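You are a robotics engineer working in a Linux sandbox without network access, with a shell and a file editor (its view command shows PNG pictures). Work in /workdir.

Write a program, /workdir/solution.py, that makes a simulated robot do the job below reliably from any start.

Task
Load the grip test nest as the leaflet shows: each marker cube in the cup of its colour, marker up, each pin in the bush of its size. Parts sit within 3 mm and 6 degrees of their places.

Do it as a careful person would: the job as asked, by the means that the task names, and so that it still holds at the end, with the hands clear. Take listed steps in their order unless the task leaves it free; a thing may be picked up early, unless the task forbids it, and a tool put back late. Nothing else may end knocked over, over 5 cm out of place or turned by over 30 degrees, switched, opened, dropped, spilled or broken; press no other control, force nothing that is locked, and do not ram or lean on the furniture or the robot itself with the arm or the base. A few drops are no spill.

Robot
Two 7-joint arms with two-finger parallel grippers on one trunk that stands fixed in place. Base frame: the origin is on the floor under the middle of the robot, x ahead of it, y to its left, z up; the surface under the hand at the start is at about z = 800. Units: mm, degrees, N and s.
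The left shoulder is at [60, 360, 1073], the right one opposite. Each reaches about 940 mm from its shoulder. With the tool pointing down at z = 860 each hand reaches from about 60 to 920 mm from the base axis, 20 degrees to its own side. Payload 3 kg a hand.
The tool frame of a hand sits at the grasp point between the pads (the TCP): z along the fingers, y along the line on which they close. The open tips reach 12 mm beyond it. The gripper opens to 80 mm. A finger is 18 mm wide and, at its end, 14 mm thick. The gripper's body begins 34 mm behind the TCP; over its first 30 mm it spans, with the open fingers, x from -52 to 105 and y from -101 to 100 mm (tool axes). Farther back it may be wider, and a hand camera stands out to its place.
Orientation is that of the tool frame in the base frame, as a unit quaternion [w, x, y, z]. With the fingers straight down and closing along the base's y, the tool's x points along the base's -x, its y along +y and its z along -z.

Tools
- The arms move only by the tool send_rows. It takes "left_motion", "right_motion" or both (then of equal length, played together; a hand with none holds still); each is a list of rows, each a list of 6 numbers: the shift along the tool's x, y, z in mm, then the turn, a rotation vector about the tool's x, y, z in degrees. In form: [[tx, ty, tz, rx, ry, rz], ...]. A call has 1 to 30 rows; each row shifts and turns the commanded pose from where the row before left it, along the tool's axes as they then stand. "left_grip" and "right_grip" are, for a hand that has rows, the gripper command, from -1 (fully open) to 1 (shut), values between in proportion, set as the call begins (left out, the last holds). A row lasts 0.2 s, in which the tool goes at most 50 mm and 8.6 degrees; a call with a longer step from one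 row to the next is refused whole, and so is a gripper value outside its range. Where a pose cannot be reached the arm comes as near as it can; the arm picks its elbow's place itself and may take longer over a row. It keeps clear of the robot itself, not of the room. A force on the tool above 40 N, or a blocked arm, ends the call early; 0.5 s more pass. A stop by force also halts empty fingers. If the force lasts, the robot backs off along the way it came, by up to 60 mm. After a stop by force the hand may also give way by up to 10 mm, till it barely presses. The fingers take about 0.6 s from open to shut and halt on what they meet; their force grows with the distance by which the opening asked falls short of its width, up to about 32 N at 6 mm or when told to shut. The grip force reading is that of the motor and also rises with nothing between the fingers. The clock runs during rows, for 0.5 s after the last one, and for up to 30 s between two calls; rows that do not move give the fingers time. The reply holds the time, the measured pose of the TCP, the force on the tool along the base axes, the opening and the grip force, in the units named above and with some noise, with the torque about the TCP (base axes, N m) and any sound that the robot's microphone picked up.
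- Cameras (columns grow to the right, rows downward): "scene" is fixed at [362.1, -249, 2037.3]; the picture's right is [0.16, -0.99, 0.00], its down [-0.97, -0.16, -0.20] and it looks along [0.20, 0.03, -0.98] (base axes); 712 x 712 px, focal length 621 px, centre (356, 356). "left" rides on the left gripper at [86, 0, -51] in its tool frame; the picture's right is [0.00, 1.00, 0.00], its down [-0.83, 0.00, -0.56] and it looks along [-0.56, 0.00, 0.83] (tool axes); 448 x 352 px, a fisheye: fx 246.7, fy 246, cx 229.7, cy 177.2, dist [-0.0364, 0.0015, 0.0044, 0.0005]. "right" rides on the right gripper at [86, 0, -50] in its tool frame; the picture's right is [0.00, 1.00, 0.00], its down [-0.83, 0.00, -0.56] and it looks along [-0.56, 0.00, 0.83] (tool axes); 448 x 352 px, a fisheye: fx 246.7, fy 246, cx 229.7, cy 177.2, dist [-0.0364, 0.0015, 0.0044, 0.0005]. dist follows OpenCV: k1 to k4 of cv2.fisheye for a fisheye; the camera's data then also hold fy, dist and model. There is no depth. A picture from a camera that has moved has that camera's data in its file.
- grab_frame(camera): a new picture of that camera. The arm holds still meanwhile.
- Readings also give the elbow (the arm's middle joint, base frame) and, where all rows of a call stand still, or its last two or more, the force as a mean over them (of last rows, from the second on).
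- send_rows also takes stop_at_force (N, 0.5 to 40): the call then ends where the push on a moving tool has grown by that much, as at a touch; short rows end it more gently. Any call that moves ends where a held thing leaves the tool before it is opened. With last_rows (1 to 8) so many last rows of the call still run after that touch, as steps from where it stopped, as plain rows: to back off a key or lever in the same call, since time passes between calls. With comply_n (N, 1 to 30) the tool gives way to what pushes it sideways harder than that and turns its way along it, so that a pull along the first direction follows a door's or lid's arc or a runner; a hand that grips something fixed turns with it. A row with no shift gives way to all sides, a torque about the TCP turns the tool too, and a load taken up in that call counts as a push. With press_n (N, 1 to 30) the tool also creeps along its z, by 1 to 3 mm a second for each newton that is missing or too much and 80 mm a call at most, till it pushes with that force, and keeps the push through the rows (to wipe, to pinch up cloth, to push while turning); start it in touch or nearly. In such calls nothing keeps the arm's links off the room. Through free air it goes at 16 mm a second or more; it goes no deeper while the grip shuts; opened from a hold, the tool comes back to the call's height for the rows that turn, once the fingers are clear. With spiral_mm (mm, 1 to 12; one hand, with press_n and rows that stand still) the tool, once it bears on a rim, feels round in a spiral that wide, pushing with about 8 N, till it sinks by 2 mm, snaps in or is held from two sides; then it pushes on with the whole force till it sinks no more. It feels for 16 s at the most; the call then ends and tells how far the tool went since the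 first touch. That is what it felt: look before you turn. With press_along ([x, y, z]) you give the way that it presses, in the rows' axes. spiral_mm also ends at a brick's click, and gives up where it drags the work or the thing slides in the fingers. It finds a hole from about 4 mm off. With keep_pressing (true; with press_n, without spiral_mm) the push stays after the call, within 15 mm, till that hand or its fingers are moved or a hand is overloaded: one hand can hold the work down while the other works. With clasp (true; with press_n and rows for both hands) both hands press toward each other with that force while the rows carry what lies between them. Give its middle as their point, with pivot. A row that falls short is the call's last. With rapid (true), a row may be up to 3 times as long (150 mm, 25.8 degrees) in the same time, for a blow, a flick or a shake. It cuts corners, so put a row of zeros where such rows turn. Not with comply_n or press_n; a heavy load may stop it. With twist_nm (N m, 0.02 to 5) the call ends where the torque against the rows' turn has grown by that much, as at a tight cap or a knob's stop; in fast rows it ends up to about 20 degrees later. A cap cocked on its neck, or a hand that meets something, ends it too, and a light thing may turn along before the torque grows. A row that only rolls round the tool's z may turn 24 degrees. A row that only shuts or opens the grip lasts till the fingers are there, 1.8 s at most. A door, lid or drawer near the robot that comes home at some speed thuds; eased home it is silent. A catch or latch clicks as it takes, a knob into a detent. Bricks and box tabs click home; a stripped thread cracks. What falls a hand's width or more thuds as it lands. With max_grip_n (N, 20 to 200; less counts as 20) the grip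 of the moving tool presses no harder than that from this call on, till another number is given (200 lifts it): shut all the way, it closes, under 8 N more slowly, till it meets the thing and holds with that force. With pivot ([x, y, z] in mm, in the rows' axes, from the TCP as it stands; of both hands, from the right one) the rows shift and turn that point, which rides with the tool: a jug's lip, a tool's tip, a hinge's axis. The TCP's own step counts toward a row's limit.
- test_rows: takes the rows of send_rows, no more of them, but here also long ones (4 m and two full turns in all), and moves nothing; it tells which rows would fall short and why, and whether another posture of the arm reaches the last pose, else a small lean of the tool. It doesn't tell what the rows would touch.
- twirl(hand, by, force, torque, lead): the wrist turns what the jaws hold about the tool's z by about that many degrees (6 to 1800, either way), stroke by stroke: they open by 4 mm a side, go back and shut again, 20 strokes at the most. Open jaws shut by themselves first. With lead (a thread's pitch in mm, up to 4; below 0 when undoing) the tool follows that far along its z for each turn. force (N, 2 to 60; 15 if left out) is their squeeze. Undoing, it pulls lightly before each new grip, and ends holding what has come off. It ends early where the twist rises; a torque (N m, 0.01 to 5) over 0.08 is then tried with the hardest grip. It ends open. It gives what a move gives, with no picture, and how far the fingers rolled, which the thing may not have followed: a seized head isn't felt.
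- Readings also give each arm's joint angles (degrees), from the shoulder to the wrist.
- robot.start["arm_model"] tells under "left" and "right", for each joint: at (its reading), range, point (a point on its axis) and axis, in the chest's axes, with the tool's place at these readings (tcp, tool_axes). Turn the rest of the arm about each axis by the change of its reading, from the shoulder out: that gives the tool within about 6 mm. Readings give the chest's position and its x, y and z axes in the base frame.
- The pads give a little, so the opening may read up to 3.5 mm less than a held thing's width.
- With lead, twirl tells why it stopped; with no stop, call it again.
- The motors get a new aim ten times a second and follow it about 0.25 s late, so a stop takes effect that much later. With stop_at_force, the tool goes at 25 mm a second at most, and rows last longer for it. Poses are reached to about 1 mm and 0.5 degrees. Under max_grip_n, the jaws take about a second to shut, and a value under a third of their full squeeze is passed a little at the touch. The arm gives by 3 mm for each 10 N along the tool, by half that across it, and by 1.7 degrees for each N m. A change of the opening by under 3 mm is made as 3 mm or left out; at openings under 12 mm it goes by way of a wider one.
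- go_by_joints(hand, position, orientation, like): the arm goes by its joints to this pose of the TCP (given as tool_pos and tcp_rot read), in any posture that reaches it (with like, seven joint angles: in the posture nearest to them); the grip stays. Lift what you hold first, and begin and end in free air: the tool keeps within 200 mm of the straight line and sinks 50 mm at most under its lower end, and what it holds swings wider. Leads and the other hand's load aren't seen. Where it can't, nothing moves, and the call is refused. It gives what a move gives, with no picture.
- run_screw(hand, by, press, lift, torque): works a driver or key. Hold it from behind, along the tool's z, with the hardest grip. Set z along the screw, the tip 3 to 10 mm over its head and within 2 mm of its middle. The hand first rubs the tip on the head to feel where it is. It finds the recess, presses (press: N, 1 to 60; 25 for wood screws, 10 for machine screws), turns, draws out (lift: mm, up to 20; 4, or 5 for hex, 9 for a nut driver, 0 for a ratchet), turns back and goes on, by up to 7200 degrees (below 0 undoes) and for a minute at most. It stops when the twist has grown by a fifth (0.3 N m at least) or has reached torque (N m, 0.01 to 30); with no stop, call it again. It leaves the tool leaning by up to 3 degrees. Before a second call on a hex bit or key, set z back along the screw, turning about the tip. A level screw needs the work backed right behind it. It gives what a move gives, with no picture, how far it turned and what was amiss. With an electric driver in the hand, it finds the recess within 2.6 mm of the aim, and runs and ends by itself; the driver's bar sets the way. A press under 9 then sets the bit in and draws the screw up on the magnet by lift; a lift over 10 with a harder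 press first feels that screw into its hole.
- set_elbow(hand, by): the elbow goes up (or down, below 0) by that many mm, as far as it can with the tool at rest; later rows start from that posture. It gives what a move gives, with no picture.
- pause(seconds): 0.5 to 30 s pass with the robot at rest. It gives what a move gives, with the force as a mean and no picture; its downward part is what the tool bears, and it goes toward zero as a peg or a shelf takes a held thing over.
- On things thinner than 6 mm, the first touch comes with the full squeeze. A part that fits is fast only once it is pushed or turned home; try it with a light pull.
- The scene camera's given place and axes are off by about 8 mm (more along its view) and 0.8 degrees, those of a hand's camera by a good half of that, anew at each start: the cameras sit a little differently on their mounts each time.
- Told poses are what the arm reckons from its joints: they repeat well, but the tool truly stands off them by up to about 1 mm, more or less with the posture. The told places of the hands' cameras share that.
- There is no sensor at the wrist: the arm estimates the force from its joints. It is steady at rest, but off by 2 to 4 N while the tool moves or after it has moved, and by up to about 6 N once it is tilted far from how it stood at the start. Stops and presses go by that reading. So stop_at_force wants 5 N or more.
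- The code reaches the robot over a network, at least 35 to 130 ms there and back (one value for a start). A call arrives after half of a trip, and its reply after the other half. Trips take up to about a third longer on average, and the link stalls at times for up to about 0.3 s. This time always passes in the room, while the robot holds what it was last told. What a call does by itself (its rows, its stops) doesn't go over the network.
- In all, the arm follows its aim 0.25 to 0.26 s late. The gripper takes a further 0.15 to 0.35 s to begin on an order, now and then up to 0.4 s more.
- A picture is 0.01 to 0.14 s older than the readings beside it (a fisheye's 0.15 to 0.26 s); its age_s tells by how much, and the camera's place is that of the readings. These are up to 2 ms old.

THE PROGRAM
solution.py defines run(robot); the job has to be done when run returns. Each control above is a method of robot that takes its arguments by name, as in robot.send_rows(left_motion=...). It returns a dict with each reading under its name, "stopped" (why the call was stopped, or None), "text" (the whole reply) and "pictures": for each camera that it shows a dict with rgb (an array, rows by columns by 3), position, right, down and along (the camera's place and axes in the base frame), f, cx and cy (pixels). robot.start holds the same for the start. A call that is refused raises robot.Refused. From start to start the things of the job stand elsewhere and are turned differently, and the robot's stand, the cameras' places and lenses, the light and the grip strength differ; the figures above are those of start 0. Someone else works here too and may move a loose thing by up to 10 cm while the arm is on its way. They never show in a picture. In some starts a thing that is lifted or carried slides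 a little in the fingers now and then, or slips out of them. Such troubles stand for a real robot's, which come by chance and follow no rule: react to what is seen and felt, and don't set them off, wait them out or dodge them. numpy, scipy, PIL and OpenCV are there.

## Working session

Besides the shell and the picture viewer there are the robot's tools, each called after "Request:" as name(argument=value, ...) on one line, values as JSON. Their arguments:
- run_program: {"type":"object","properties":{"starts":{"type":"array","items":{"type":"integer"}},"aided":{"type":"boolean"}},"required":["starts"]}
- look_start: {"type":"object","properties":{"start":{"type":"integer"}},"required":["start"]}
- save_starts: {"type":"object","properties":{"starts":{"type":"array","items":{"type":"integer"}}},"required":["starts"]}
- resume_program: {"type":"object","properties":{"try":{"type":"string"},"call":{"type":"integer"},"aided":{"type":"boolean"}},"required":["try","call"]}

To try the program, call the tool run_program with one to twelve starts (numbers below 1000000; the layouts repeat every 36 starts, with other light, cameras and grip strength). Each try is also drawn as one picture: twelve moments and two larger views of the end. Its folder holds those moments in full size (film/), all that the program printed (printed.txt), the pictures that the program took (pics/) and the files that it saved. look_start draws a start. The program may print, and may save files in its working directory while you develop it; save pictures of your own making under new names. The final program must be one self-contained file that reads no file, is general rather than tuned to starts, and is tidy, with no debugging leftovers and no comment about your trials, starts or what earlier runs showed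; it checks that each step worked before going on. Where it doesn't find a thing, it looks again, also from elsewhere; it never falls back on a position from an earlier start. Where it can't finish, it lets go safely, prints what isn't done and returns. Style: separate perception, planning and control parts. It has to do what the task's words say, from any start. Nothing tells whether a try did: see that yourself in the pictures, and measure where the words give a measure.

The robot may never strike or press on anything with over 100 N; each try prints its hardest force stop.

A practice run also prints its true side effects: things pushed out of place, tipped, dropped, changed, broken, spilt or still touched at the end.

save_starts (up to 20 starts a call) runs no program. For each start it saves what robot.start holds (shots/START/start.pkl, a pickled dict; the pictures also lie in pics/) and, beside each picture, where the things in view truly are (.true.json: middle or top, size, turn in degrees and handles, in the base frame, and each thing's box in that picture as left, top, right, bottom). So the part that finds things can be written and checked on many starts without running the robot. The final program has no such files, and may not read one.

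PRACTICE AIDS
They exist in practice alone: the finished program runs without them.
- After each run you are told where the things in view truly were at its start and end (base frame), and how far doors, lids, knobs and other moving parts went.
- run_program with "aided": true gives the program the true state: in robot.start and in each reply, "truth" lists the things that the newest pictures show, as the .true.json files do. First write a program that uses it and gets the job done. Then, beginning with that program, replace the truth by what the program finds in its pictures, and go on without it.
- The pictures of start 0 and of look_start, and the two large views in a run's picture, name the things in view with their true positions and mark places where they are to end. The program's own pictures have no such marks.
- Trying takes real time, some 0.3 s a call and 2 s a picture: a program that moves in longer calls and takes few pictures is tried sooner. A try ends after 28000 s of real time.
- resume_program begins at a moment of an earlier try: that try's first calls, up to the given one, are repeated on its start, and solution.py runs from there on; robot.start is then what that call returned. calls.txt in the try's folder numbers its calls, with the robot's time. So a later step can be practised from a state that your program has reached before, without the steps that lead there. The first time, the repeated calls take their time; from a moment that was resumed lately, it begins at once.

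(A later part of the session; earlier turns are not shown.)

```bash
cd /workdir && cat src/c_view.py src/d_detect.py
```

```text
# ======================================================================================
# Perception
# ======================================================================================


class Mount:
    """How a camera truly sits, relative to the place that is told for it."""

    def __init__(self):
        self.offset = np.eye(4)


class View:
    """One picture, balanced so that the bench is a neutral grey of 1, with its camera model."""

    def __init__(self, picture, mount, tool_from_camera=None, opening=80.0):
        axes = np.array([picture["right"], picture["down"], picture["along"]], float).T
        self.told = pose(picture["position"], Rotation.from_matrix(axes).as_matrix())
        self.mount, self.tool, self.hand = mount, None, Boxes()
        if tool_from_camera is not None:
            self.tool = self.told @ tool_from_camera
            self.hand = (PALM + fingers(opening)).grown(1.0).placed(self.tool)
        self.focal = np.array([picture["f"], picture.get("fy", picture["f"])])
        self.centre = np.array([picture["cx"], picture["cy"]])
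        self.fisheye = picture["dist"] if picture.get("model") == "fisheye" else None
        self.rgb = picture["rgb"]
        image = cv2.GaussianBlur(self.rgb.astype(np.float32), (0, 0), 0.6)
        pixels = image[::4, ::4].reshape(-1, 3)
        low, high = np.percentile(pixels.sum(1), (55, 85))
        grey = np.median(pixels[(pixels.sum(1) >= low) & (pixels.sum(1) <= high)], axis=0)
        self.image = image / np.maximum(grey, 1.0)

    @property
    def camera(self):
        return self.told @ self.mount.offset

    @property
    def eye(self):
        return pos(self.camera)

    def bend(self, angle):
        return np.polyval([*self.fisheye[::-1], 1.0], angle * angle)

    def project(self, points):
        local = (points - self.eye) @ rot(self.camera)
        if self.fisheye is None:
            return local[..., :2] / np.maximum(local[..., 2:], 1.0) * self.focal + self.centre
        radius = np.linalg.norm(local[..., :2], axis=-1, keepdims=True) + 1e-9
        angle = np.arctan2(radius, local[..., 2:])
        return local[..., :2] * angle * self.bend(angle) / radius * self.focal + self.centre

    def rays(self, pixels):
        plane = (np.asarray(pixels, float) - self.centre) / self.focal
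        radius = np.linalg.norm(plane, axis=-1, keepdims=True) + 1e-9
        angle = np.arctan(radius)
        if self.fisheye is not None:
            for _ in range(6):
                angle = radius / self.bend(angle)
        local = np.concatenate([plane * np.sin(angle) / radius, np.cos(angle)], axis=-1)
        return local @ rot(self.camera).T

    def on_level(self, pixels, z):
        """Where the rays of these pixels meet the level plane at height z."""
        rays = self.rays(pixels)
        return self.eye + rays * (z - self.eye[2]) / np.minimum(rays[..., 2:], -0.02)

    def within(self, pixels, margin=4):
        inside = ((pixels > margin) & (pixels < np.array(self.rgb.shape[1::-1]) - 1 - margin)).all(-1)
        if self.fisheye is not None:
            inside &= np.linalg.norm(pixels - self.centre, axis=-1) < 232 - margin
        return inside

    def sample(self, pixels, image=None):
        """The image at a two-dimensional array of pixels."""
        return cv2.remap(self.image if image is None else image, pixels.astype(np.float32), None,
                         cv2.INTER_LINEAR, borderMode=cv2.BORDER_CONSTANT)

    def chroma(self):
        """Hue and saturation of each pixel."""
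        a, b = np.moveaxis(self.image @ HUE_AXES.T.astype(np.float32), 2, 0)
        return np.degrees(np.arctan2(b, a)), np.hypot(a, b) / (self.image.mean(2) + 0.1)

    def likeness(self, name):
        """From 0 to 1, how much each pixel has the named thing's colour."""
        (hue, saturation), (middle, spread) = self.chroma, HUES[name]
        strong = np.clip((saturation - 0.14) / 0.16, 0.0, 1.0)
        return (strong * np.exp(-(wrap(hue - middle) / spread) ** 4)).astype(np.float32)

    def shows(self, points, others):
        """Which points are in the picture and hidden neither by the hand nor by the others."""
        return self.within(self.project(points)) & ~(self.hand + others).hide(points, self.eye)


def visible_edges(thing, place, view, others):
    own = Boxes() if thing.convex else thing.solid.grown(-0.3).placed(place)
    group = place_edges(thing.edges(transform(inverse(place), view.eye)), place)
    return pick_edges(group, view.shows(group.points, others + own))


# Edge samples matched in a picture: the model's points, the pixels found for them, the edges'
# normals in the picture, the trust in each, and how many samples were looked for.
Matches = namedtuple("Matches", "points pixels normals weights sought")


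def match_edges(view, group, window):
    """Finds each model edge in the picture, within window pixels across it."""
    if not len(group.points):
        return Matches(np.zeros((0, 3)), np.zeros((0, 2)), np.zeros((0, 2)), np.zeros(0), 0)
    pixels = view.project(group.points)
    along = unit(view.project(group.points + 0.1 * group.along) - pixels)
    normals = along[:, ::-1] * (1, -1)
    inward = view.project(group.points + 0.1 * group.inward) - pixels
    normals *= np.sign(np.sum(normals * inward, 1, keepdims=True) + 1e-12)
    steps = np.arange(-np.ceil(2 * window) - 2, np.ceil(2 * window) + 3) / 2
    track = pixels[:, None] + steps[:, None] * normals[:, None]
    profile = np.mean([view.sample(track + k * along[:, None]) for k in (-1.3, 0, 1.3)], axis=0)
    slope, steps = profile[:, 2:] - profile[:, :-2], steps[2:-2]
    response = np.where(group.contrast.any(1)[:, None], np.einsum("nkc,nc->nk", slope, group.contrast),
                        np.sqrt(np.mean(slope ** 2, axis=2)))
    before, here, after = response[:, :-2], response[:, 1:-1], response[:, 2:]
    peaks = np.where((here > before) & (here >= after) & (here > 0.012), here, 0.0)
    best = (np.sqrt(peaks) * np.exp(-(steps / window) ** 2)).argmax(1)
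    rows = np.arange(len(best))
    found = peaks[rows, best] > 0
    before, here, after = before[rows, best], here[rows, best], after[rows, best]
    offset = steps[best] + 0.25 * (before - after) / np.minimum(before - 2 * here + after, -1e-9)
    return Matches(group.points[found], (pixels + offset[:, None] * normals)[found], normals[found],
                   np.minimum(here[found] / 0.05, 1.0), len(found))


def freedom(shift=30.0, lift=30.0, tilt=20.0, spin=20.0):
    """How far a fit may take a pose from its first guess, along and about the base axes."""
    return np.array([shift, shift, lift, tilt, tilt, spin])


ON_LEVEL = freedom(lift=0.05, tilt=0.01)
UPRIGHT = freedom(tilt=0.01)
TRACK = freedom(lift=1.0, tilt=0.2)
ANY_WAY = freedom()
MOUNT_PLAY = np.array([4.0, 4.0, 4.0, 0.5, 0.5, 0.5])
COARSE, FINE = (8.0, 5.0, 3.0, 2.0, 1.5), (3.0, 2.0, 1.5)
PIXEL_NOISE, EDGE_BLEED = 0.5, 0.5

# A fitted pose, the share of the model's edges that the pictures confirm, and their number.
Fit = namedtuple("Fit", "pose share count")


def twist_between(a, b):
    return np.r_[pos(b) - pos(a), to_rotvec(rot(b) @ rot(a).T)]


def edge_errors(view, matches, points):
    """The pixel errors across the edges, and their gradients with respect to the points."""
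    pixels = view.project(points)
    gradient = np.stack([np.sum((view.project(points + 0.05 * axis) - pixels) * matches.normals, 1)
                         for axis in np.eye(3)], axis=1) / 0.05
    return np.sum((pixels - matches.pixels) * matches.normals, 1), gradient


def fit_together(guesses, views, others, play, windows=COARSE, mount=None, axes=np.eye(3)):
    """Fits things, given as (thing, pose) pairs, to the views; also their mount, if given.

    play is the freedom of each pose along and about the given axes.
    """
    places = [place.copy() for _, place in guesses]
    whiten = np.kron(np.eye(2), axes.T) / play[:, None]
    for window in windows:
        sightings = []
        for (index, (thing, _)), view in itertools.product(enumerate(guesses), views):
            rest = Boxes.join(t.solid.placed(p) for (t, _), p in zip(guesses, places) if t is not thing)
            matches = match_edges(view, visible_edges(thing, places[index], view, others + rest), window)
            sightings.append((index, view, matches, transform(inverse(places[index]), matches.points)))
        for _ in range(3):
            size = 6 * len(places) + 6
            normal, right = np.zeros((size, size)), np.zeros(size)
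            for index, view, matches, local in sightings:
                points = transform(places[index], local)
                error, gradient = edge_errors(view, matches, points)
                jacobian = np.zeros((len(error), size))
                jacobian[:, 6 * index:6 * index + 6] = np.c_[
                    gradient, np.radians(np.cross(points - pos(places[index]), gradient))]
                if mount:
                    jacobian[:, -6:] = -np.c_[gradient @ rot(view.told), np.radians(
                        np.cross(points - view.eye, gradient)) @ rot(view.told)]
                weight = matches.weights / (1 + (error / max(0.4, window / 3)) ** 2) / PIXEL_NOISE ** 2
                # Light and blur move all edges in or out alike, which must not count as size.
                common = weight @ jacobian / (weight.sum() + 1 / EDGE_BLEED ** 2)
                weighted = weight[:, None] * (jacobian - common)
                normal += weighted.T @ jacobian
                right -= weighted.T @ error
            priors = [(whiten, twist_between(guess, place)) for (_, guess), place in zip(guesses, places)]
            priors.append((np.diag(1 / MOUNT_PLAY), twist_between(np.eye(4), (mount or Mount()).offset)))
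            for index, (scale, offset) in enumerate(priors):
                block = slice(6 * index, 6 * index + 6)
                normal[block, block] += scale.T @ scale
                right[block] -= scale.T @ scale @ offset
            for index, (thing, _) in enumerate(guesses):
                if thing.round:
                    axis, block = rot(places[index])[:, 2], slice(6 * index + 3, 6 * index + 6)
                    normal[block, block] += 1e4 * np.outer(axis, axis)
            *steps, mount_step = np.linalg.solve(normal, right).reshape(-1, 6)
            places = [nudged(place, step) for place, step in zip(places, steps)]
            if mount:
                mount.offset = nudged(mount.offset, mount_step)
    confirmed, sought = np.zeros(len(places)), np.zeros(len(places))
    for index, view, matches, local in sightings:
        error = edge_errors(view, matches, transform(places[index], local))[0]
        error -= np.clip(np.median(error), -EDGE_BLEED, EDGE_BLEED) if len(error) else 0.0
        confirmed[index] += np.sum(np.minimum(2 * matches.weights, 1.0) * (np.abs(error) < 1.0))
        sought[index] += matches.sought
    return [Fit(place, good / max(total, 1), good) for place, good, total in zip(places, confirmed, sought)]


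def nudged(place, twist):
    return pose(pos(place) + twist[:3], from_rotvec(twist[3:]) @ rot(place))


def fit(thing, guess, views, others, play, windows=COARSE, axes=np.eye(3)):
    return fit_together([(thing, guess)], views, others, play, windows, axes=axes)[0]


# ---- First guesses from a whole picture ----


def marker_corners(view, marker):
    """The corners, in pixels, of each place where the picture shows this marker."""
    zoom = 3 if view.fisheye is None else 2
    codes = cv2.aruco.Dictionary.getByteListFromBits(marker.bits)
    settings = cv2.aruco.DetectorParameters()
    settings.adaptiveThreshWinSizeMin, settings.adaptiveThreshWinSizeMax = 11, 51
    settings.adaptiveThreshWinSizeStep = 20
    settings.polygonalApproxAccuracyRate = 0.06
    settings.minMarkerDistanceRate = 0.02
    settings.errorCorrectionRate = 1.0
    settings.perspectiveRemoveIgnoredMarginPerCell = 0.25
    settings.perspectiveRemovePixelPerCell = 8
    detector = cv2.aruco.ArucoDetector(cv2.aruco.Dictionary(codes, len(marker.bits), 2), settings)
    grey = cv2.resize(view.rgb.min(2), None, fx=zoom, fy=zoom, interpolation=cv2.INTER_CUBIC)
    return [(corners[0] + 0.5) / zoom - 0.5 for corners in detector.detectMarkers(grey)[0]]


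def rigid_match(local, seen):
    """The level pose that lays the local points on the seen ones."""
    a, b = local - local.mean(0), seen - seen.mean(0)
    yaw = np.degrees(np.arctan2(np.sum(np.cross(a, b)[:, 2]), np.sum(a[:, :2] * b[:, :2])))
    return pose(seen.mean(0) - turn(Z, yaw) @ local.mean(0), turn(Z, yaw))


def level_markers(view, marker, z):
    """Poses of the marker, taken to lie level at height z."""
    spots = [view.on_level(corners, z) for corners in marker_corners(view, marker)]
    sides = [np.linalg.norm(spot - np.roll(spot, 1, axis=0), axis=1) for spot in spots]
    return [rigid_match(marker.corners, spot) for spot, side in zip(spots, sides)
            if np.abs(side / marker.side - 1).max() < 0.3]


def free_markers(view, marker):
    """Poses of the marker, however it lies; each sighting allows two."""
    places = []
    for corners in marker_corners(view, marker):
        rays = view.rays(corners)
        facing = pose(view.eye, turn_onto(Z, unit(rays.mean(0))))
        local = rays @ rot(facing)
        _, turns, shifts, _ = cv2.solvePnPGeneric(
            marker.corners.astype(float), np.ascontiguousarray(local[:, :2] / local[:, 2:]),
            np.eye(3), None, flags=cv2.SOLVEPNP_IPPE_SQUARE)
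        places += [facing @ pose(t.ravel(), cv2.Rodrigues(r)[0]) for r, t in zip(turns, shifts)]
    return places


def level_grid(centre, reach, step, z):
    """A square of points at height z; rows run along y and columns along x."""
    steps = np.arange(-reach, reach + step / 2, step)
    return np.stack(np.broadcast_arrays(centre[0] + steps, centre[1] + steps[:, None], z), axis=-1)


def nest_guess(view, nest):
    """The pose that puts a ring of each cup's colour where that cup belongs."""
    step, centre = 4.0, view.on_level(view.centre, TABLE_Z)
    reach = 700.0 if view.fisheye is None else 360.0
    radius = np.linalg.norm(level_grid((0, 0), 40, step, 0), axis=2)
    ring, off = (radius > 19) & (radius < 32), (radius < 12) | (radius > 36)
    kernel = (ring / ring.sum() - 0.6 * off / off.sum()).astype(np.float32)
    rings = {}
    for name, (_, _, floor, _) in nest.CUPS.items():
        grid = level_grid(centre, reach, step, floor + nest.CUP_DEPTH)
        rings[name] = np.clip(cv2.filter2D(view.sample(view.project(grid), view.likeness(name)), -1, kernel), 0, 0.45)
    best = (-1.0, None)
    for yaw in np.arange(0.0, 360.0, 3.0):
        total = 0.0
        for name, plane in rings.items():
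            dx, dy, _ = turn(Z, yaw) @ pos(nest.cup(name)) / step
            total = total + cv2.warpAffine(plane, np.float32([[1, 0, -dx], [0, 1, -dy]]), plane.shape)
        x, y, _ = grid[np.unravel_index(total.argmax(), total.shape)]
        best = max(best, (total.max(), flat(x, y, TABLE_Z, yaw)), key=lambda entry: entry[0])
    return best[1]


def colour_patches(view, name, z, known=Boxes()):
    """Patches of a part's colour and size, as points at height z, but not on the known solids."""
    mask = view.likeness(name) > 0.5
    if len(known.halves) and len(rows):
        mask[rows, columns] = ~known.hide(view.on_level(np.c_[columns, rows], TABLE_Z), view.eye)
    mask = cv2.morphologyEx(mask.astype(np.uint8), cv2.MORPH_OPEN, np.ones((2, 2), np.uint8))
    count, labels = cv2.connectedComponents(mask)
    patches = []
    for label in range(1, count):
        points = view.on_level(np.argwhere(labels == label)[:, ::-1], z)
        distance = np.linalg.norm(points.mean(0) - view.eye)
        area = len(points) * (distance / view.focal[0]) ** 2
        if 120 < area < 4500 and len(points) >= 25 and (view.fisheye is None or distance < 650):
            patches.append(points)
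    return sorted(patches, key=len, reverse=True)[:8]


def changed_spots(view, earlier, z):
    """Where something of a part's size has come or gone between two pictures.

    Returns points at height z, each with its strength as a multiple of the pictures' grain.
    """
    change = view.image - earlier.image
    detail = cv2.GaussianBlur(change, (0, 0), 1.0) - cv2.GaussianBlur(change, (0, 0), 8.0)
    detail = np.abs(detail).max(2)
    strength = cv2.GaussianBlur(np.minimum(detail, 0.15), (0, 0), 5.0)
    grain = np.median(strength) + 1e-4
    peaks = (strength == cv2.dilate(strength, np.ones((25, 25)))) & (strength > 1.8 * grain)
    spots = []
    for row, column in np.argwhere(peaks):
        weights = np.zeros_like(detail)
        near = np.s_[max(row - 20, 0):row + 21, max(column - 20, 0):column + 21]
        weights[near] = np.clip(detail[near] - 0.3 * strength[row, column] - grain, 1e-6, 0.1)
        moments = cv2.moments(weights)
        middle = np.array([moments["m10"], moments["m01"]]) / moments["m00"]
        spots.append((view.on_level(middle, z), strength[row, column] / grain))
    return spots


def marker_contrast(cube, place, views, others):
    """How much brighter the marker's white cells are than its black ones; None if out of sight."""
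    points = transform(place, cube.marker.centres + cube.HALF * Z)
    contrasts = []
    for view in views:
        if unit(view.eye - points.mean(0)) @ rot(place)[:, 2] > 0.2 and view.shows(points, others).mean() > 0.6:
            values = view.sample(view.project(points)[None])[0].min(1)
            contrasts.append(values[cube.marker.white].mean() - values[~cube.marker.white].mean())
    return max(contrasts, default=None)


def with_marker(cube, place, views, others):
    """Of the 24 poses that fill the same room, the one that has the marker where it is."""
    def evidence(candidate):
        contrast = marker_contrast(cube, candidate, views, others)
        return 0.12 - 0.02 * rot(candidate)[2, 2] if contrast is None else contrast
    return max(place @ pose(rotation=Rotation.create_group("O").as_matrix()), key=evidence)


def block_guesses(view, block, stored):
    """Poses of the pin block that put its coloured pins on patches of their colours."""
    z = TABLE_Z + block.FLOOR + 44.0
    spots = {pin.name: [patch.mean(0) for patch in colour_patches(view, pin.name, z)]
             for pin in stored if pin.name in HUES}
    holes = {name: np.array([block.HOLES[name], 0.0, z - TABLE_Z]) for name in spots}
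    if len(spots) == 2:
        local = np.array(list(holes.values()))
        return [rigid_match(local, np.array(pair)) for pair in itertools.product(*spots.values())
                if abs(np.linalg.norm(pair[0] - pair[1]) - np.linalg.norm(local[0] - local[1])) < 14]
    return [pose(spot, turn(Z, yaw)) @ pose(-holes[name])
            for name in spots for spot in spots[name][:3] for yaw in range(0, 360, 12)]


def best_fit(thing, guesses, views, others, play, keep=3, windows=COARSE, axes=np.eye(3)):
    """Tries each guess briefly, fits the likeliest in full and returns the best, or None."""
    if len(guesses) > keep:
        trials = [fit(thing, guess, views, others, play, (windows[0], 3.0), axes) for guess in guesses]
        guesses = [trial.pose for trial in sorted(trials, key=merit, reverse=True)[:keep]]
    return max((fit(thing, guess, views, others, play, windows, axes) for guess in guesses),
               key=merit, default=None)


def merit(result):
    """A fit's share of confirmed edges, lessened where few of them were in sight."""
    return 0.0 if result is None else result.share * result.count / (result.count + 6.0)
```

```bash
cd /workdir && cat src/e_world.py
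```

```text
# ---- What is known about the bench ----

CLEAR_FIT, FAIR_FIT, FAINT_FIT = 0.72, 0.5, 0.38  # merits
TOLERANCE = (3.0, 6.0)  # mm and degrees, of a part in its seat
SEARCH_Z = TABLE_Z + 18.0  # about the middle of a part that lies loose


def within(misfit, limits):
    return misfit[0] <= limits[0] and misfit[1] <= limits[1]


def search_stances(part):
    """Rotations in which a loose part may have come to rest: the level ones, then leaning ones."""
    if isinstance(part, Cube):
        return [turn(Z, np.arange(0, 90, 15)),
                [turn(Z, way) @ turn(X, tilt) @ turn(Z, yaw)
                 for way in range(0, 360, 45) for tilt in (18, 36) for yaw in (0, 30, 60)]]
    return [[np.eye(3), *turn(Z, np.arange(0, 180, 15)) @ turn(X, 90)],
            [turn(Z, way) @ turn(X, tilt) for way in range(0, 360, 24) for tilt in (25, 50, 72)]]


def levelled(part, place):
    """The pose, made exactly level if it nearly is."""
    axes = rot(place).T
    if isinstance(part, Cube):
        axis = axes[np.abs(axes[:, 2]).argmax()]
    else:
        axis = axes[2] if abs(axes[2, 2]) > 0.7 else unit(Z - axes[2, 2] * axes[2])
    axis = axis * np.sign(axis[2])
    if angle_between(axis, Z) > 4.0:
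        return place
    return pose(pos(place), turn_onto(axis, Z) @ rot(place))


class World:
    """The things on the bench, kept up to date from pictures."""

    def __init__(self):
        self.bench, self.nest, self.rack, self.block = Bench(), Nest(), Rack(), PinBlock()
        self.fixtures = [self.bench, self.nest, self.rack, self.block]
        self.parts = [Cube(name) if name in MARKERS else Pin(name) for name in ORDER]
        for part in self.parts:
            if part.name in Rack.POCKETS:
                part.holder = part.store = self.rack
            if part.name in PinBlock.HOLES:
                part.holder = part.store = self.block

    # Bookkeeping

    def contents(self, holder):
        return [part for part in self.parts if part.holder is holder]

    def to_do(self):
        return [part for part in self.parts if part.holder is not self.nest]

    def solids(self, *without):
        return Boxes.join(thing.solid.placed(thing.pose) for thing in self.fixtures + self.parts
                          if thing.pose is not None and thing not in without)

    def obstacles(self, *without):
        return TABLE + self.solids(*without)

    def inland(self, points):
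        """How far the points lie within the edges of the bench."""
        top = self.bench.TOP.placed(self.bench.pose)
        return (top.halves[0] - np.abs(top.local(points)[0]))[:, :2].min(1)

    def stowed(self, holder):
        """The holder's contents, each with its pose in the holder's axes."""
        return [(part, holder.slot(part) if part.pose is None or holder.pose is None
                 else inverse(holder.pose) @ part.pose) for part in self.contents(holder)]

    def put(self, thing, place):
        """Notes a thing's pose; what it holds goes with it."""
        for part, slot in self.stowed(thing):
            self.put(part, place @ slot)
        thing.pose, thing.whereabouts = place, pos(place)

    def set_holder(self, part, holder):
        part.holder = holder
        self.nest.filled = {seated.name for seated in self.contents(self.nest)}

    def forget(self, part):
        part.pose = None
        self.set_holder(part, None)

    def sits_in(self, part, holder, limits=TOLERANCE):
        return within(part.misfit(part.pose, holder.pose @ holder.slot(part)), limits)

    def at_rest(self, thing):
        """A thing's last pose, set level and to its proper height where that is known."""
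        if thing in self.fixtures:
            return flat(*pos(thing.pose)[:2], TABLE_Z, yaw_of(thing.pose))
        place = levelled(thing, thing.pose)
        height = pos(thing.holder.slot(thing))[2] if thing.holder else thing.drop(place)
        gap = TABLE_Z + height - pos(place)[2]
        return shifted(place, gap * Z) if thing.holder or abs(gap) < 3.5 else place

    # Following things from picture to picture

    def guesses(self, thing, view):
        """Rough poses of a thing from one whole picture."""
        if thing is self.bench:
            return level_markers(view, thing.marker, TABLE_Z)
        if thing is self.block:
            return block_guesses(view, thing, self.contents(thing))
        if thing in (self.nest, self.rack):
            found = [nest_guess(view, thing)] if thing is self.nest else []
            for part, slot in self.stowed(thing):
                if isinstance(part, Cube):
                    top = slot @ pose(part.HALF * Z)
                    markers = level_markers(view, part.marker, TABLE_Z + pos(top)[2])
                    found += [marker @ inverse(top) for marker in markers]
            return found
        if isinstance(thing, Cube):
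            centre = TABLE_Z + thing.HALF if thing.pose is None else pos(thing.pose)[2]
            return [shifted(marker, -thing.HALF * Z)
                    for marker in level_markers(view, thing.marker, centre + thing.HALF)]
        return []

    def sighting(self, thing, views, play=TRACK):
        """The best fit of a thing, near its last pose or else anywhere; None if there is none."""
        contents = self.stowed(thing)
        model = Group(thing, contents, with_edges=thing is self.block) if contents else thing
        best = None
        if thing.pose is not None:
            others = self.solids(thing, *self.contents(thing))
            best = max((fit(model, self.at_rest(thing), views, others, play, windows)
                        for windows in (FINE, COARSE)), key=merit)
        if merit(best) < CLEAR_FIT or isinstance(thing, Cube):
            guesses = [guess for view in views for guess in self.guesses(thing, view)]
            fresh = best_fit(model, guesses, views, Boxes(), play)
            if merit(fresh) > max(merit(best) + 0.05, FAIR_FIT):
                best = fresh
        return best if merit(best) > FAINT_FIT else None

    def see(self, thing, views, play=TRACK):
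        """Brings a thing up to date, its holder first; False if the views don't show it."""
        if thing.holder:
            self.see(thing.holder, views, np.minimum(play, TRACK))
        found = self.sighting(thing, views, play)
        if found is None:
            return False
        self.put(thing, found.pose)
        if thing.holder and not self.sits_in(thing, thing.holder, (8.0, 20.0)):
            self.set_holder(thing, None)
        return True

    def glance(self, view):
        """From a distant view, notes the fixtures that are new or have clearly moved."""
        for thing in self.fixtures:
            found = self.sighting(thing, [view], ON_LEVEL)
            if found and (thing.pose is None or not within(apart(found.pose, thing.pose), (6, 3))):
                self.put(thing, found.pose)

    def confirm(self, part, views):
        """Keeps the part for loaded only if the views show it in its seat."""
        play = freedom(lift=2.0, tilt=5.0) if isinstance(part, Cube) else ON_LEVEL
        if not (self.see(part, views, play) and self.sits_in(part, self.nest)):
            self.forget(part)

    # Finding a part that is lost

    def coloured_spots(self, part, view):
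        if part.name not in HUES:
            return []
        patches = colour_patches(view, part.name, SEARCH_Z, self.solids(part).grown(4.0))
        return [patch.mean(0) for patch in patches]

    def leads(self, part, overview, earlier_overviews, searched):
        """Spots on the bench at which a lost part may be, the likeliest first."""
        known = [pos(holder.pose @ holder.slot(part)) for holder in (part.store, self.nest) if holder]
        last = known[0] if part.whereabouts is None else part.whereabouts
        leads = [(spot * (1, 1, 0) + SEARCH_Z * Z, 4.0) for spot in (last, *known)]
        leads += [(spot, 6.0) for spot in self.coloured_spots(part, overview)]
        for age, earlier in enumerate(earlier_overviews):
            leads += [(spot, min(strength, 16.0) / 6.0 ** age)
                      for spot, strength in changed_spots(overview, earlier, SEARCH_Z)]

        def doubt(lead):
            spot, strength = lead
            repeats = sum(np.linalg.norm(spot - other) < 20.0 for other in searched)
            return np.linalg.norm(spot - last) / 150.0 - np.log2(strength) + 2.0 * repeats

        spots = []
        for spot, _ in sorted(leads, key=doubt):
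            if self.inland(spot[None]) > 0 and all(np.linalg.norm(spot - s) > 15.0 for s in spots):
                spots.append(spot)
        return spots

    def dropped(self, part, spot, axes):
        """The part with these axes, let down at a spot till it touches."""
        heights = np.arange(TABLE_Z + 130.0, TABLE_Z, -2.0)
        places = pose(spot * (1, 1, 0) + heights[:, None] * Z, axes)
        touching = part.solid.clearance(places, self.obstacles(part), 5.0) < -1.5
        return places[max(touching.argmax() - 1, 0) if touching.any() else -1]

    def plain_guesses(self, part, views, spot):
        """A cube wherever its marker shows; a pin upright in any hole near the spot."""
        if isinstance(part, Cube):
            return [marker @ pose(-part.HALF * Z)
                    for view in views for marker in free_markers(view, part.marker)]
        holes = [holder.pose @ holder.slot(pin) for holder in (self.block, self.nest)
                 for pin in self.parts if isinstance(pin, Pin)
                 and pin.radius >= part.radius and pin.holder is not holder]
        return [hole for hole in holes if np.linalg.norm((pos(hole) - spot)[:2]) < 70.0]

    def discover(self, part, views, spot):
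        """Looks for a loose part near a spot, however it may stand, lie or lean."""
        others = self.solids(part)
        best = best_fit(part, self.plain_guesses(part, views, spot), views, others, ANY_WAY)
        body = Die(part.name) if isinstance(part, Cube) else part
        spots = [spot, *(spot + 12.0 * way for way in (X, Y, -X, -Y))]
        spots += [patch for view in views[:1] for patch in self.coloured_spots(part, view)[:2]]
        for stances in search_stances(part):
            if merit(best) < CLEAR_FIT:
                guesses = [self.dropped(part, point, axes) for axes in stances for point in spots]
                best = max(best, best_fit(body, guesses, views, others, ANY_WAY, 6), key=merit)
        if merit(best) < FAIR_FIT:
            return False
        place = with_marker(part, best.pose, views, others) if isinstance(part, Cube) else best.pose
        self.put(part, fit(part, levelled(part, place), views, others, TRACK, FINE).pose)
        for holder in filter(None, (part.store, self.nest)):
            if self.sits_in(part, holder, (12.0, 6.0)):
                self.see(holder, views)
                if self.sits_in(part, holder, TOLERANCE if holder is self.nest else (5.0, 6.0)):
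                    self.set_holder(part, holder)
        return True

    # How the cameras sit

    def calibrate_hand(self, things, views):
        """Finds how a hand's camera sits from several views of these things, which stand level."""
        mount, lead = views[0].mount, things[0]
        mount.offset = np.eye(4)
        sightings = [self.sighting(lead, [view], UPRIGHT) for view in views]
        if None in sightings:
            return False
        # Each view has the thing off its true place by the same shift in the camera's axes.
        terms = np.concatenate([np.c_[X, Y, -rot(view.camera)] for view in views])
        height = pos(self.at_rest(lead))[2]
        seen = np.concatenate([pos(found.pose) - height * Z for found in sightings])
        solution = np.linalg.lstsq(terms, seen, rcond=None)[0]
        if np.abs(terms @ solution - seen).max() > 5.0:
            return False
        mount.offset = pose(solution[2:])
        whole = lead.holder or lead
        self.put(whole, shifted(whole.pose, np.r_[solution[:2] - pos(lead.pose)[:2], 0.0]))
        things = [thing for thing in things if self.see(thing, views, ON_LEVEL)]
        if not things:
            return False
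        results = fit_together([(thing, thing.pose) for thing in things], views, self.solids(*things),
                               freedom(lift=0.3, tilt=0.05), (3.0, *FINE), mount)
        for thing, result in zip(things, results):
            self.put(thing, result.pose)
        return merit(results[0]) > FAIR_FIT

    def calibrate_scene(self, view, known):
        """Finds how the fixed camera sits from things that the hands' cameras have measured."""
        found = self.sighting(known[0], [view], ON_LEVEL)
        if found:
            error = pos(known[0].pose) - pos(found.pose)
            view.mount.offset = view.mount.offset @ pose(error @ rot(view.camera))
            fit_together([(thing, thing.pose) for thing in known], [view], Boxes(),
                         freedom(0.3, 0.3, 0.01, 0.05), COARSE[1:], view.mount)


# ---- A part in the fingers ----

# Its play along and about three axes: level between the pads, across them, and downward.
# A pin shows little of its distance, so the height at which it was gripped has to stand in.
STEADY = {Cube: np.array([2.0, 1.0, 2.0, 0.4, 1.5, 0.4]),
          Pin: np.array([2.0, 1.0, 0.05, 0.3, 0.03, 0.3])}
SLID = np.array([8.0, 1.0, 15.0, 0.3, 0.03, 0.3])
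SWUNG = np.array([8.0, 1.0, 15.0, 0.3, 25.0, 0.3])


def clamped(part, grip):
    """A part's pose in the tool's axes once the pads have centred and squared it."""
    axes = rot(grip).T
    if isinstance(part, Cube):
        normal = axes[np.abs(axes[:, 1]).argmax()]
        squaring = turn_onto(normal, np.sign(normal[1]) * Y)
    else:
        squaring = turn_onto(axes[2], unit(axes[2] * (1, 0, 1)))
    return pose(pos(grip) * (1, 0, 1), squaring @ rot(grip))


def see_held(part, grip, view):
    """The part's pose in the tool's axes, also where it has slid or swung between the pads."""
    down = unit(-rot(view.tool)[2] * (1, 0, 1))
    level = np.cross(Y, down)
    axes = rot(view.tool) @ np.c_[level, Y, down]
    slides = [pose(a * down + b * level) for a in (-4, 0, 5, 10, 15, 20) for b in (-6, 0, 6)]
    swings = [pose(a * down, turn(Y, b)) for a in (0, 6, 12) for b in range(-80, 81, 10)]
    best = fit(part, view.tool @ grip, [view], Boxes(), STEADY[type(part)], COARSE[1:], axes)
    for moves, play in ((slides, SLID), (swings, SWUNG)):
        guesses = [view.tool @ move @ grip for move in moves]
        moved = best_fit(part, guesses, [view], Boxes(), play, axes=axes)
        if (merit(moved) > max(merit(best) + 0.08, FAIR_FIT)
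                and not within(part.misfit(moved.pose, best.pose), (4.0, 5.0))):
            best = moved
    if merit(best) < FAINT_FIT:
        return grip
    if isinstance(part, Pin):  # its lower end is the one that counts
        hidden = BETWEEN_FINGERS.placed(view.tool)
        best = fit(part, best.pose, [view], hidden, STEADY[Pin], COARSE[1:], axes)
    return inverse(view.tool) @ best.pose
```

```bash
cd /workdir && cat src/f_plan.py
```

```text
# ======================================================================================
# Planning
# ======================================================================================

HANDS = ("right", "left")
SHOULDERS = {"right": np.array([60.0, -360.0, 1073.0]), "left": np.array([60.0, 360.0, 1073.0])}
PARKED = {"right": pose((320.0, -620.0, 1120.0), tool_rotation(-30.0)),
          "left": pose((320.0, 620.0, 1120.0), tool_rotation(30.0))}
PARKED_JOINTS = [-18.0, -37.0, -23.0, 144.0, -14.0, 72.0, -2.0]
MIRROR = np.diag([1.0, -1.0, 1.0, 1.0])  # the left arm is the mirror image of the right
UPPER_ARM, FOREARM, HAND = np.array([[82.5, 0, 316.0], [-82.5, 0, 384.0], [-88.0, 0, 207.0]])
STRAIGHT_ELBOW = 26.76
WRIST_RANGES = np.array([[-164.0, 164.0], [-33.0, 179.0], [-209.0, 119.0]])
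FINGER_GAP = 6.0  # between a part and each open finger
EASY_REACH = 550.0  # level distance from the shoulder
LOOSE_HEIGHT, FURNITURE_HEIGHT = 80.0, 270.0  # of the tallest things on the bench
REGRASP_COST, FLIP_COST = 10.0, 15.0


def posture(hand, tools):
    """For each tool pose, the easiest posture with the elbow up.

    Returns the degrees of room to its nearest limit (below 0 out of reach) and its last joint.
    """
    tools = MIRROR @ tools @ MIRROR if hand == "left" else tools
    q7 = np.arange(WRIST_RANGES[2, 0] + 4, WRIST_RANGES[2, 1], 5.0)
    flange = rot(tools)[:, None] @ turn(Z, -q7)
    reach = pos(tools)[:, None] - flange @ HAND - SHOULDERS["right"]
    a, b = np.linalg.norm(UPPER_ARM), np.linalg.norm(FOREARM)
    bend = np.degrees(np.arccos(np.clip((np.sum(reach ** 2, -1) - a * a - b * b) / (2 * a * b), -1, 1)))
    q4 = STRAIGHT_ELBOW + bend
    from_elbow = turn(Y, -q4) @ UPPER_ARM + FOREARM
    from_flange = np.einsum("nkij,nki->nkj", flange, reach)
    cosine = from_elbow[..., 2] / np.hypot(from_flange[..., 0], from_flange[..., 2])
    spread = np.multiply.outer((1, -1), np.arccos(np.clip(cosine, -1, 1)))
    q6 = wrap(np.degrees(spread - np.arctan2(from_flange[..., 0], from_flange[..., 2])))
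    turned = (turn(Y, q6) @ from_flange[..., None])[..., 0]
    q5 = wrap(bearing(from_elbow) - bearing(turned))
    elbow = flange @ turn(Y, -q6) @ turn(Z, -q5) @ turn(Y, -q4) @ UPPER_ARM
    swivel = angle_between(unit(np.cross(reach, elbow)), unit(np.cross(reach, Z)))
    limits = [bend - 10.0, 174.0 - q4, 65.0 - swivel, np.where(np.abs(cosine) < 1, 180.0, -1.0)]
    for angle, (low, high) in zip((q5, q6, q7), WRIST_RANGES):
        limits += [angle - low, high - angle]
    room = functools.reduce(np.minimum, limits)
    ease = np.concatenate(np.minimum(room, 20.0) - 0.05 * swivel, axis=1)
    best = ease.argmax(1)
    return np.concatenate(room, axis=1)[np.arange(len(best)), best], np.tile(q7, 2)[best]


def strain(hand, tools, body, obstacles, gap=5.0):
    """A cost for how near each tool pose is to the arm's limits and to things; inf if too near."""
    cost = np.full(len(tools), np.inf)
    near = np.linalg.norm(pos(tools) - HAND[2] * rot(tools)[..., 2] - SHOULDERS[hand], axis=1) < 810
    if near.any():
        room, last_joint = posture(hand, tools[near])
        cost[near] = np.where(room > 3, (np.maximum(20 - room, 0) / 6) ** 2 + np.abs(last_joint) / 150, np.inf)
    usable = np.isfinite(cost)
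    if usable.any():
        clear = body.clearance(tools[usable], obstacles, 2 * gap) / gap
        cost[usable] += np.where(clear > 0.15, 8 * np.maximum(1 - clear, 0) + (2 - clear) / 2, np.inf)
    return cost


# A hand's tool pose at which a step has failed, and the cost of trying one like it again.
Failure = namedtuple("Failure", "hand tool blame")


def distrust(failures, hand, tools):
    cost = np.zeros(len(tools))
    for failure in failures:
        trace = np.einsum("nij,ij->n", rot(tools), rot(failure.tool))
        alike = trace > 1 + 2 * np.cos(np.radians(18.0))
        near = np.linalg.norm(pos(tools) - pos(failure.tool), axis=1) < 30.0
        cost += failure.blame * (failure.hand == hand) * alike * near
    return cost


def cheapest(costs, extra):
    """The index and the total of the cheapest option; extra(indices) adds the costly part."""
    order = np.argsort(costs)[:np.isfinite(costs).sum()]
    best, total = None, np.inf
    for start in range(0, len(order), 200):
        batch = order[start:start + 200]
        if costs[batch[0]] >= total:
            break
        totals = costs[batch] + extra(batch)
        if totals.min() < total:
            best, total = batch[totals.argmin()], totals.min()
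    return best, total


def lean(tools):
    return angle_between(rot(tools)[..., 2], -Z)


def way_out(tool):
    """The direction nearest to up in which the open fingers slide off a part."""
    closing = rot(tool)[:, 1]
    return unit(Z - closing[2] * closing)


def open_for(part):
    return part.width + 2 * FINGER_GAP


def holds(part):
    """Ways to hold a part: closing directions, points in it with their costs, and pitches."""
    centre, axes = pos(part.pose), rot(part.pose).T
    if isinstance(part, Cube):
        points = [(centre + lift * Z, cost) for lift, cost in ((11.0, 0.0), (14.0, 3.0), (5.0, 0.5))]
        return np.r_[axes, -axes], points, (0, -10, 10, -20, 20, -28, -33, 30, 40, 45, 50, 55, 60)
    axis = axes[2] * np.copysign(1.0, axes[2, 2])
    side = unit(np.cross(axis, Z)) if axis[2] < 0.99 else axes[0]
    closing = turn(axis, np.arange(0, 360, 15)) @ side
    if axis[2] > 0.8:
        return closing, [(centre + 14.0 * axis, 0.0), (centre + 20.0 * axis, 2.0)], (0, -12, -22, -32, 15, 30)
    points = [(centre + along * axis + lift * Z, lift / 5 + abs(along) / 30)
              for along in (0.0, -14.0, 14.0) for lift in (0.0, 4.0, 6.0, 8.0, 10.0)]
    return closing[::12], points, (0, -12, -22, -26, -30, 15, 30)


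def grasps(part):
    """Tool poses in which the fingers can take the part, with a cost for each."""
    closings, points, pitches = holds(part)
    tools, costs = [], []
    for closing, (point, cost), pitch in itertools.product(closings, points, pitches):
        if abs(closing[2]) < 0.72:
            down = unit(closing[2] * closing - Z)
            axes = np.c_[np.cross(closing, down), closing, down] @ turn(Y, pitch)
            for short in (0.0, 9.0) if pitch >= 40 else (0.0,):
                tools.append(pose(point - short * unit(axes[:, 2] * (1, 1, 0)), axes))
                costs.append(cost + short / 6)
    tools = np.array(tools)
    return tools, costs + lean(tools) / 15


def seat_options(world, part, grips):
    """Poses of the part in its seat: the grip's index, the pose and a cost for each."""
    seats = world.nest.seat(part)[None]
    if isinstance(part, Pin):
        ends = np.array([np.eye(3), turn(X, 180)])[:, None]
        seats = seats @ pose(rotation=turn(Z, np.arange(0, 360, 15)) @ ends).reshape(-1, 4, 4)
    index, which = np.divmod(np.arange(len(grips) * len(seats)), len(seats))
    tilt = lean(seats[which] @ inverse(grips)[index])
    return index, seats[which], np.where(tilt < (40 if isinstance(part, Pin) else 68), tilt / 30, np.inf)


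def free_spots(world, part, hand, origin):
    """A few bare places on the bench within easy reach of both this hand and the right one."""
    grid = level_grid((600.0, -100.0), 500.0, 20.0, TABLE_Z + 5.0).reshape(-1, 3)
    bare = np.minimum(world.solids(part).distance(grid), world.inland(grid) - 20.0)
    cost = np.where(bare > 45.0, np.maximum(120.0 - bare, 0.0) / 25, np.inf)
    for side in {hand, "right"}:
        radius = np.linalg.norm((grid - SHOULDERS[side])[:, :2], axis=1)
        cost += np.maximum(np.abs(radius - EASY_REACH) - 130.0, 0.0) / 25
    for end in (origin, pos(world.nest.seat(part))):
        cost += np.linalg.norm(grid - end, axis=1) / 300
    spots = []
    while len(spots) < 3 and np.isfinite(cost.min()):
        spots.append((grid[cost.argmin()] - 5.0 * Z, cost.min()))
        cost[np.linalg.norm(grid - grid[cost.argmin()], axis=1) < 90.0] = np.inf
    return [(spot, value - spots[0][1]) for spot, value in spots]


def rest_cost(world, part, places):
    """How much work is left once the part rests on the bench at these poses."""
    axis = rot(places)[:, :, 2]
    flips = 1 - np.round(axis[:, 2] if isinstance(part, Cube) else np.abs(axis[:, 2]))
    # A quarter turn of the wrist brings up the side that faces the shoulder.
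    facing = np.abs(wrap(bearing(axis) - bearing(SHOULDERS["right"] - pos(places))))
    if isinstance(part, Cube):
        askew = np.abs(wrap(yaw_of(places) - yaw_of(world.nest.seat(part))))
        awkward = np.select([flips == 0, flips == 1], [askew / 90, facing / 20])
    else:
        awkward = flips * np.minimum(facing, 180 - facing) / 20
    return REGRASP_COST + FLIP_COST * flips + awkward


def rest_options(world, part, grips, spots):
    """Poses of the part on the bare bench: the grip's index, the pose and a cost for each."""
    indices, places, costs = [], [], []
    for index, grip in enumerate(grips):
        if isinstance(part, Cube):
            stances = [(axis, part.HALF) for axis in rot(grip).T]
        else:
            stances = [(rot(grip)[:, 2], part.HALF), (unit(np.cross(rot(grip)[:, 2], Y)), part.radius)]
        for (axis, height), (spot, cost) in itertools.product(stances, spots):
            up = axis * -np.sign(axis[2])
            tilt = angle_between(up, -Z)
            if tilt < 69:
                tools = turn(Z, np.arange(0, 360, 20)) @ TOOL_DOWN @ turn_onto(up, -Z)
                places.append(pose(spot + height * Z, tools @ rot(grip)))
                indices += [index] * len(tools)
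                costs += [cost + tilt / 30] * len(tools)
    places = np.reshape(places, (-1, 4, 4))
    return np.array(indices, int), places, costs + rest_cost(world, part, places)


# One carry: the hand, the part's pose in the tool's axes, its next pose, and whether that is its seat.
Transfer = namedtuple("Transfer", "hand grip target seated cost")


def plan_place(world, part, hand, grips, costs, origin, failures, to_seat=True):
    """The best place for the part in any of these grips: its seat, or else a rest on the bench."""
    body, obstacles = gripper(open_for(part)), world.obstacles(part)
    best = Transfer(hand, None, None, False, np.inf)
    for seated in (True, False) if to_seat else (False,):
        if seated:
            index, places, extra = seat_options(world, part, grips)
        elif best.cost > costs.min() + REGRASP_COST:
            spots = free_spots(world, part, hand, origin)
            index, places, extra = rest_options(world, part, grips, spots)
        else:
            break
        tools = places @ inverse(grips)[index]
        choice, total = cheapest(costs[index] + extra + distrust(failures, hand, tools),
                                 lambda batch: strain(hand, tools[batch], body, obstacles))
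        if total < best.cost:
            best = Transfer(hand, grips[index[choice]], places[choice], seated, total)
    return best if np.isfinite(best.cost) else None


def plan_transfer(world, part, failures):
    """The best next carry for a part at rest; None if no hand can take it."""
    tools, own_costs = grasps(part)
    body, obstacles = gripper(open_for(part)), world.obstacles(part)
    plans = []
    for hand in HANDS:
        costs = own_costs + strain(hand, tools, body, obstacles) + distrust(failures, hand, tools)
        usable = np.isfinite(costs)
        if usable.any():
            plans.append(plan_place(world, part, hand, inverse(tools[usable]) @ part.pose,
                                    costs[usable], pos(part.pose), failures))
    return min(filter(None, plans), key=lambda plan: plan.cost, default=None)


def plan_view(world, hand, target, heading, distance):
    """A tool pose that shows the target, from about that many degrees off the arm's direction."""
    offset, pitch, farther = (grid.ravel() for grid in np.meshgrid(
        np.arange(-90, 91, 15), (0, -12, -24, 15), (0, 50, 100, 170, 250)))
    axes = tool_rotation(bearing(target - SHOULDERS[hand]) + heading + offset, pitch)
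    tools = pose(target - axes @ pos(CAMERA) - (distance + farther)[:, None] * (axes @ rot(CAMERA)[:, 2]), axes)
    body, obstacles = gripper(80.0), world.obstacles()
    choice, _ = cheapest(np.abs(offset) / 15 + np.abs(pitch) / 12 + farther / 50,
                         lambda batch: strain(hand, tools[batch], body, obstacles, gap=40.0))
    return None if choice is None else tools[choice]


def plan_path(hand, start, last_joint, goal, body, obstacles, margin, bend):
    """Poses from start to goal, or to above it, that clear the obstacles and suit the wrist.

    With bend from 0 to 1 the middle of the way is drawn toward easy reach.
    """
    first, last = tool_angles(rot(start)), tool_angles(rot(goal))
    swing = wrap(bearing(pos(goal) - SHOULDERS[hand]) - bearing(pos(start) - SHOULDERS[hand]))
    swing -= (1 if hand == "right" else -1) * (posture(hand, goal[None])[1][0] - last_joint)
    last[0] = first[0] + swing + wrap(last[0] - first[0] - swing)
    count = int(max(apart(start, goal)[0] / 18.0, np.linalg.norm(last - first) / 4.0) + 40 * bend) + 2
    points = np.linspace(pos(start), pos(goal), count)
    outward = (points - SHOULDERS[hand]) * (1, 1, 0)
    pull = bend * np.sin(np.linspace(0.0, np.pi, count))[:, None]
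    points += pull * (EASY_REACH * unit(outward) - outward)
    path = pose(points, tool_rotation(*np.linspace(first, last, count).T))
    close = np.ones(count, bool)
    while close.any():
        close[close] = body.clearance(path[close], obstacles, margin) < margin
        path[close, 2, 3] += 6.0
    heights = path[:, 2, 3]
    heights = np.minimum(np.maximum.accumulate(heights), np.maximum.accumulate(heights[::-1])[::-1])
    path[:, 2, 3] = (heights - 12.0 * np.abs(np.subtract.outer(range(count), range(count)))).max(1)
    return path


def keep_out(world, carried):
    """Room in which a thing may stand that is not known, or has been moved since the last look."""
    if world.bench.pose is None:
        return TABLE.placed(pose(FURNITURE_HEIGHT * Z))
    if not carried or any(part.pose is None for part in world.parts if part is not carried):
        return TABLE.placed(pose(LOOSE_HEIGHT * Z))
    x, y, _ = np.add(Nest.PLATE, 90.0)
    height = LOOSE_HEIGHT if world.nest.filled else 54.0
    return Boxes.span((-x, x), (-y, y), (0, height), world.nest.pose)


def rows_along(poses, step, turn_step=7.5):
    """Rows for send_rows that follow the poses, speeding up and slowing down at the ends."""
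    turns = Rotation.from_matrix(rot(poses))
    spans = np.maximum(np.linalg.norm(np.diff(pos(poses), axis=0), axis=1) / step,
                       np.degrees((turns[:-1].inv() * turns[1:]).magnitude()) / turn_step)
    marks = np.r_[0.0, np.cumsum(spans + 1e-6)]
    count = int(marks[-1] + 2.7)
    paces = np.minimum(np.minimum(np.arange(count), np.arange(count)[::-1]) / 3 + 0.45, 1.0)
    stops = np.minimum(np.r_[0.0, np.cumsum(paces)] / paces.sum() * marks[-1], marks[-1])
    track = pose(np.transpose([np.interp(stops, marks, axis) for axis in pos(poses).T]),
                 Slerp(marks, turns)(stops).as_matrix())
    steps = inverse(track[:-1]) @ track[1:]
    return np.c_[pos(steps), to_rotvec(rot(steps))].tolist()
```

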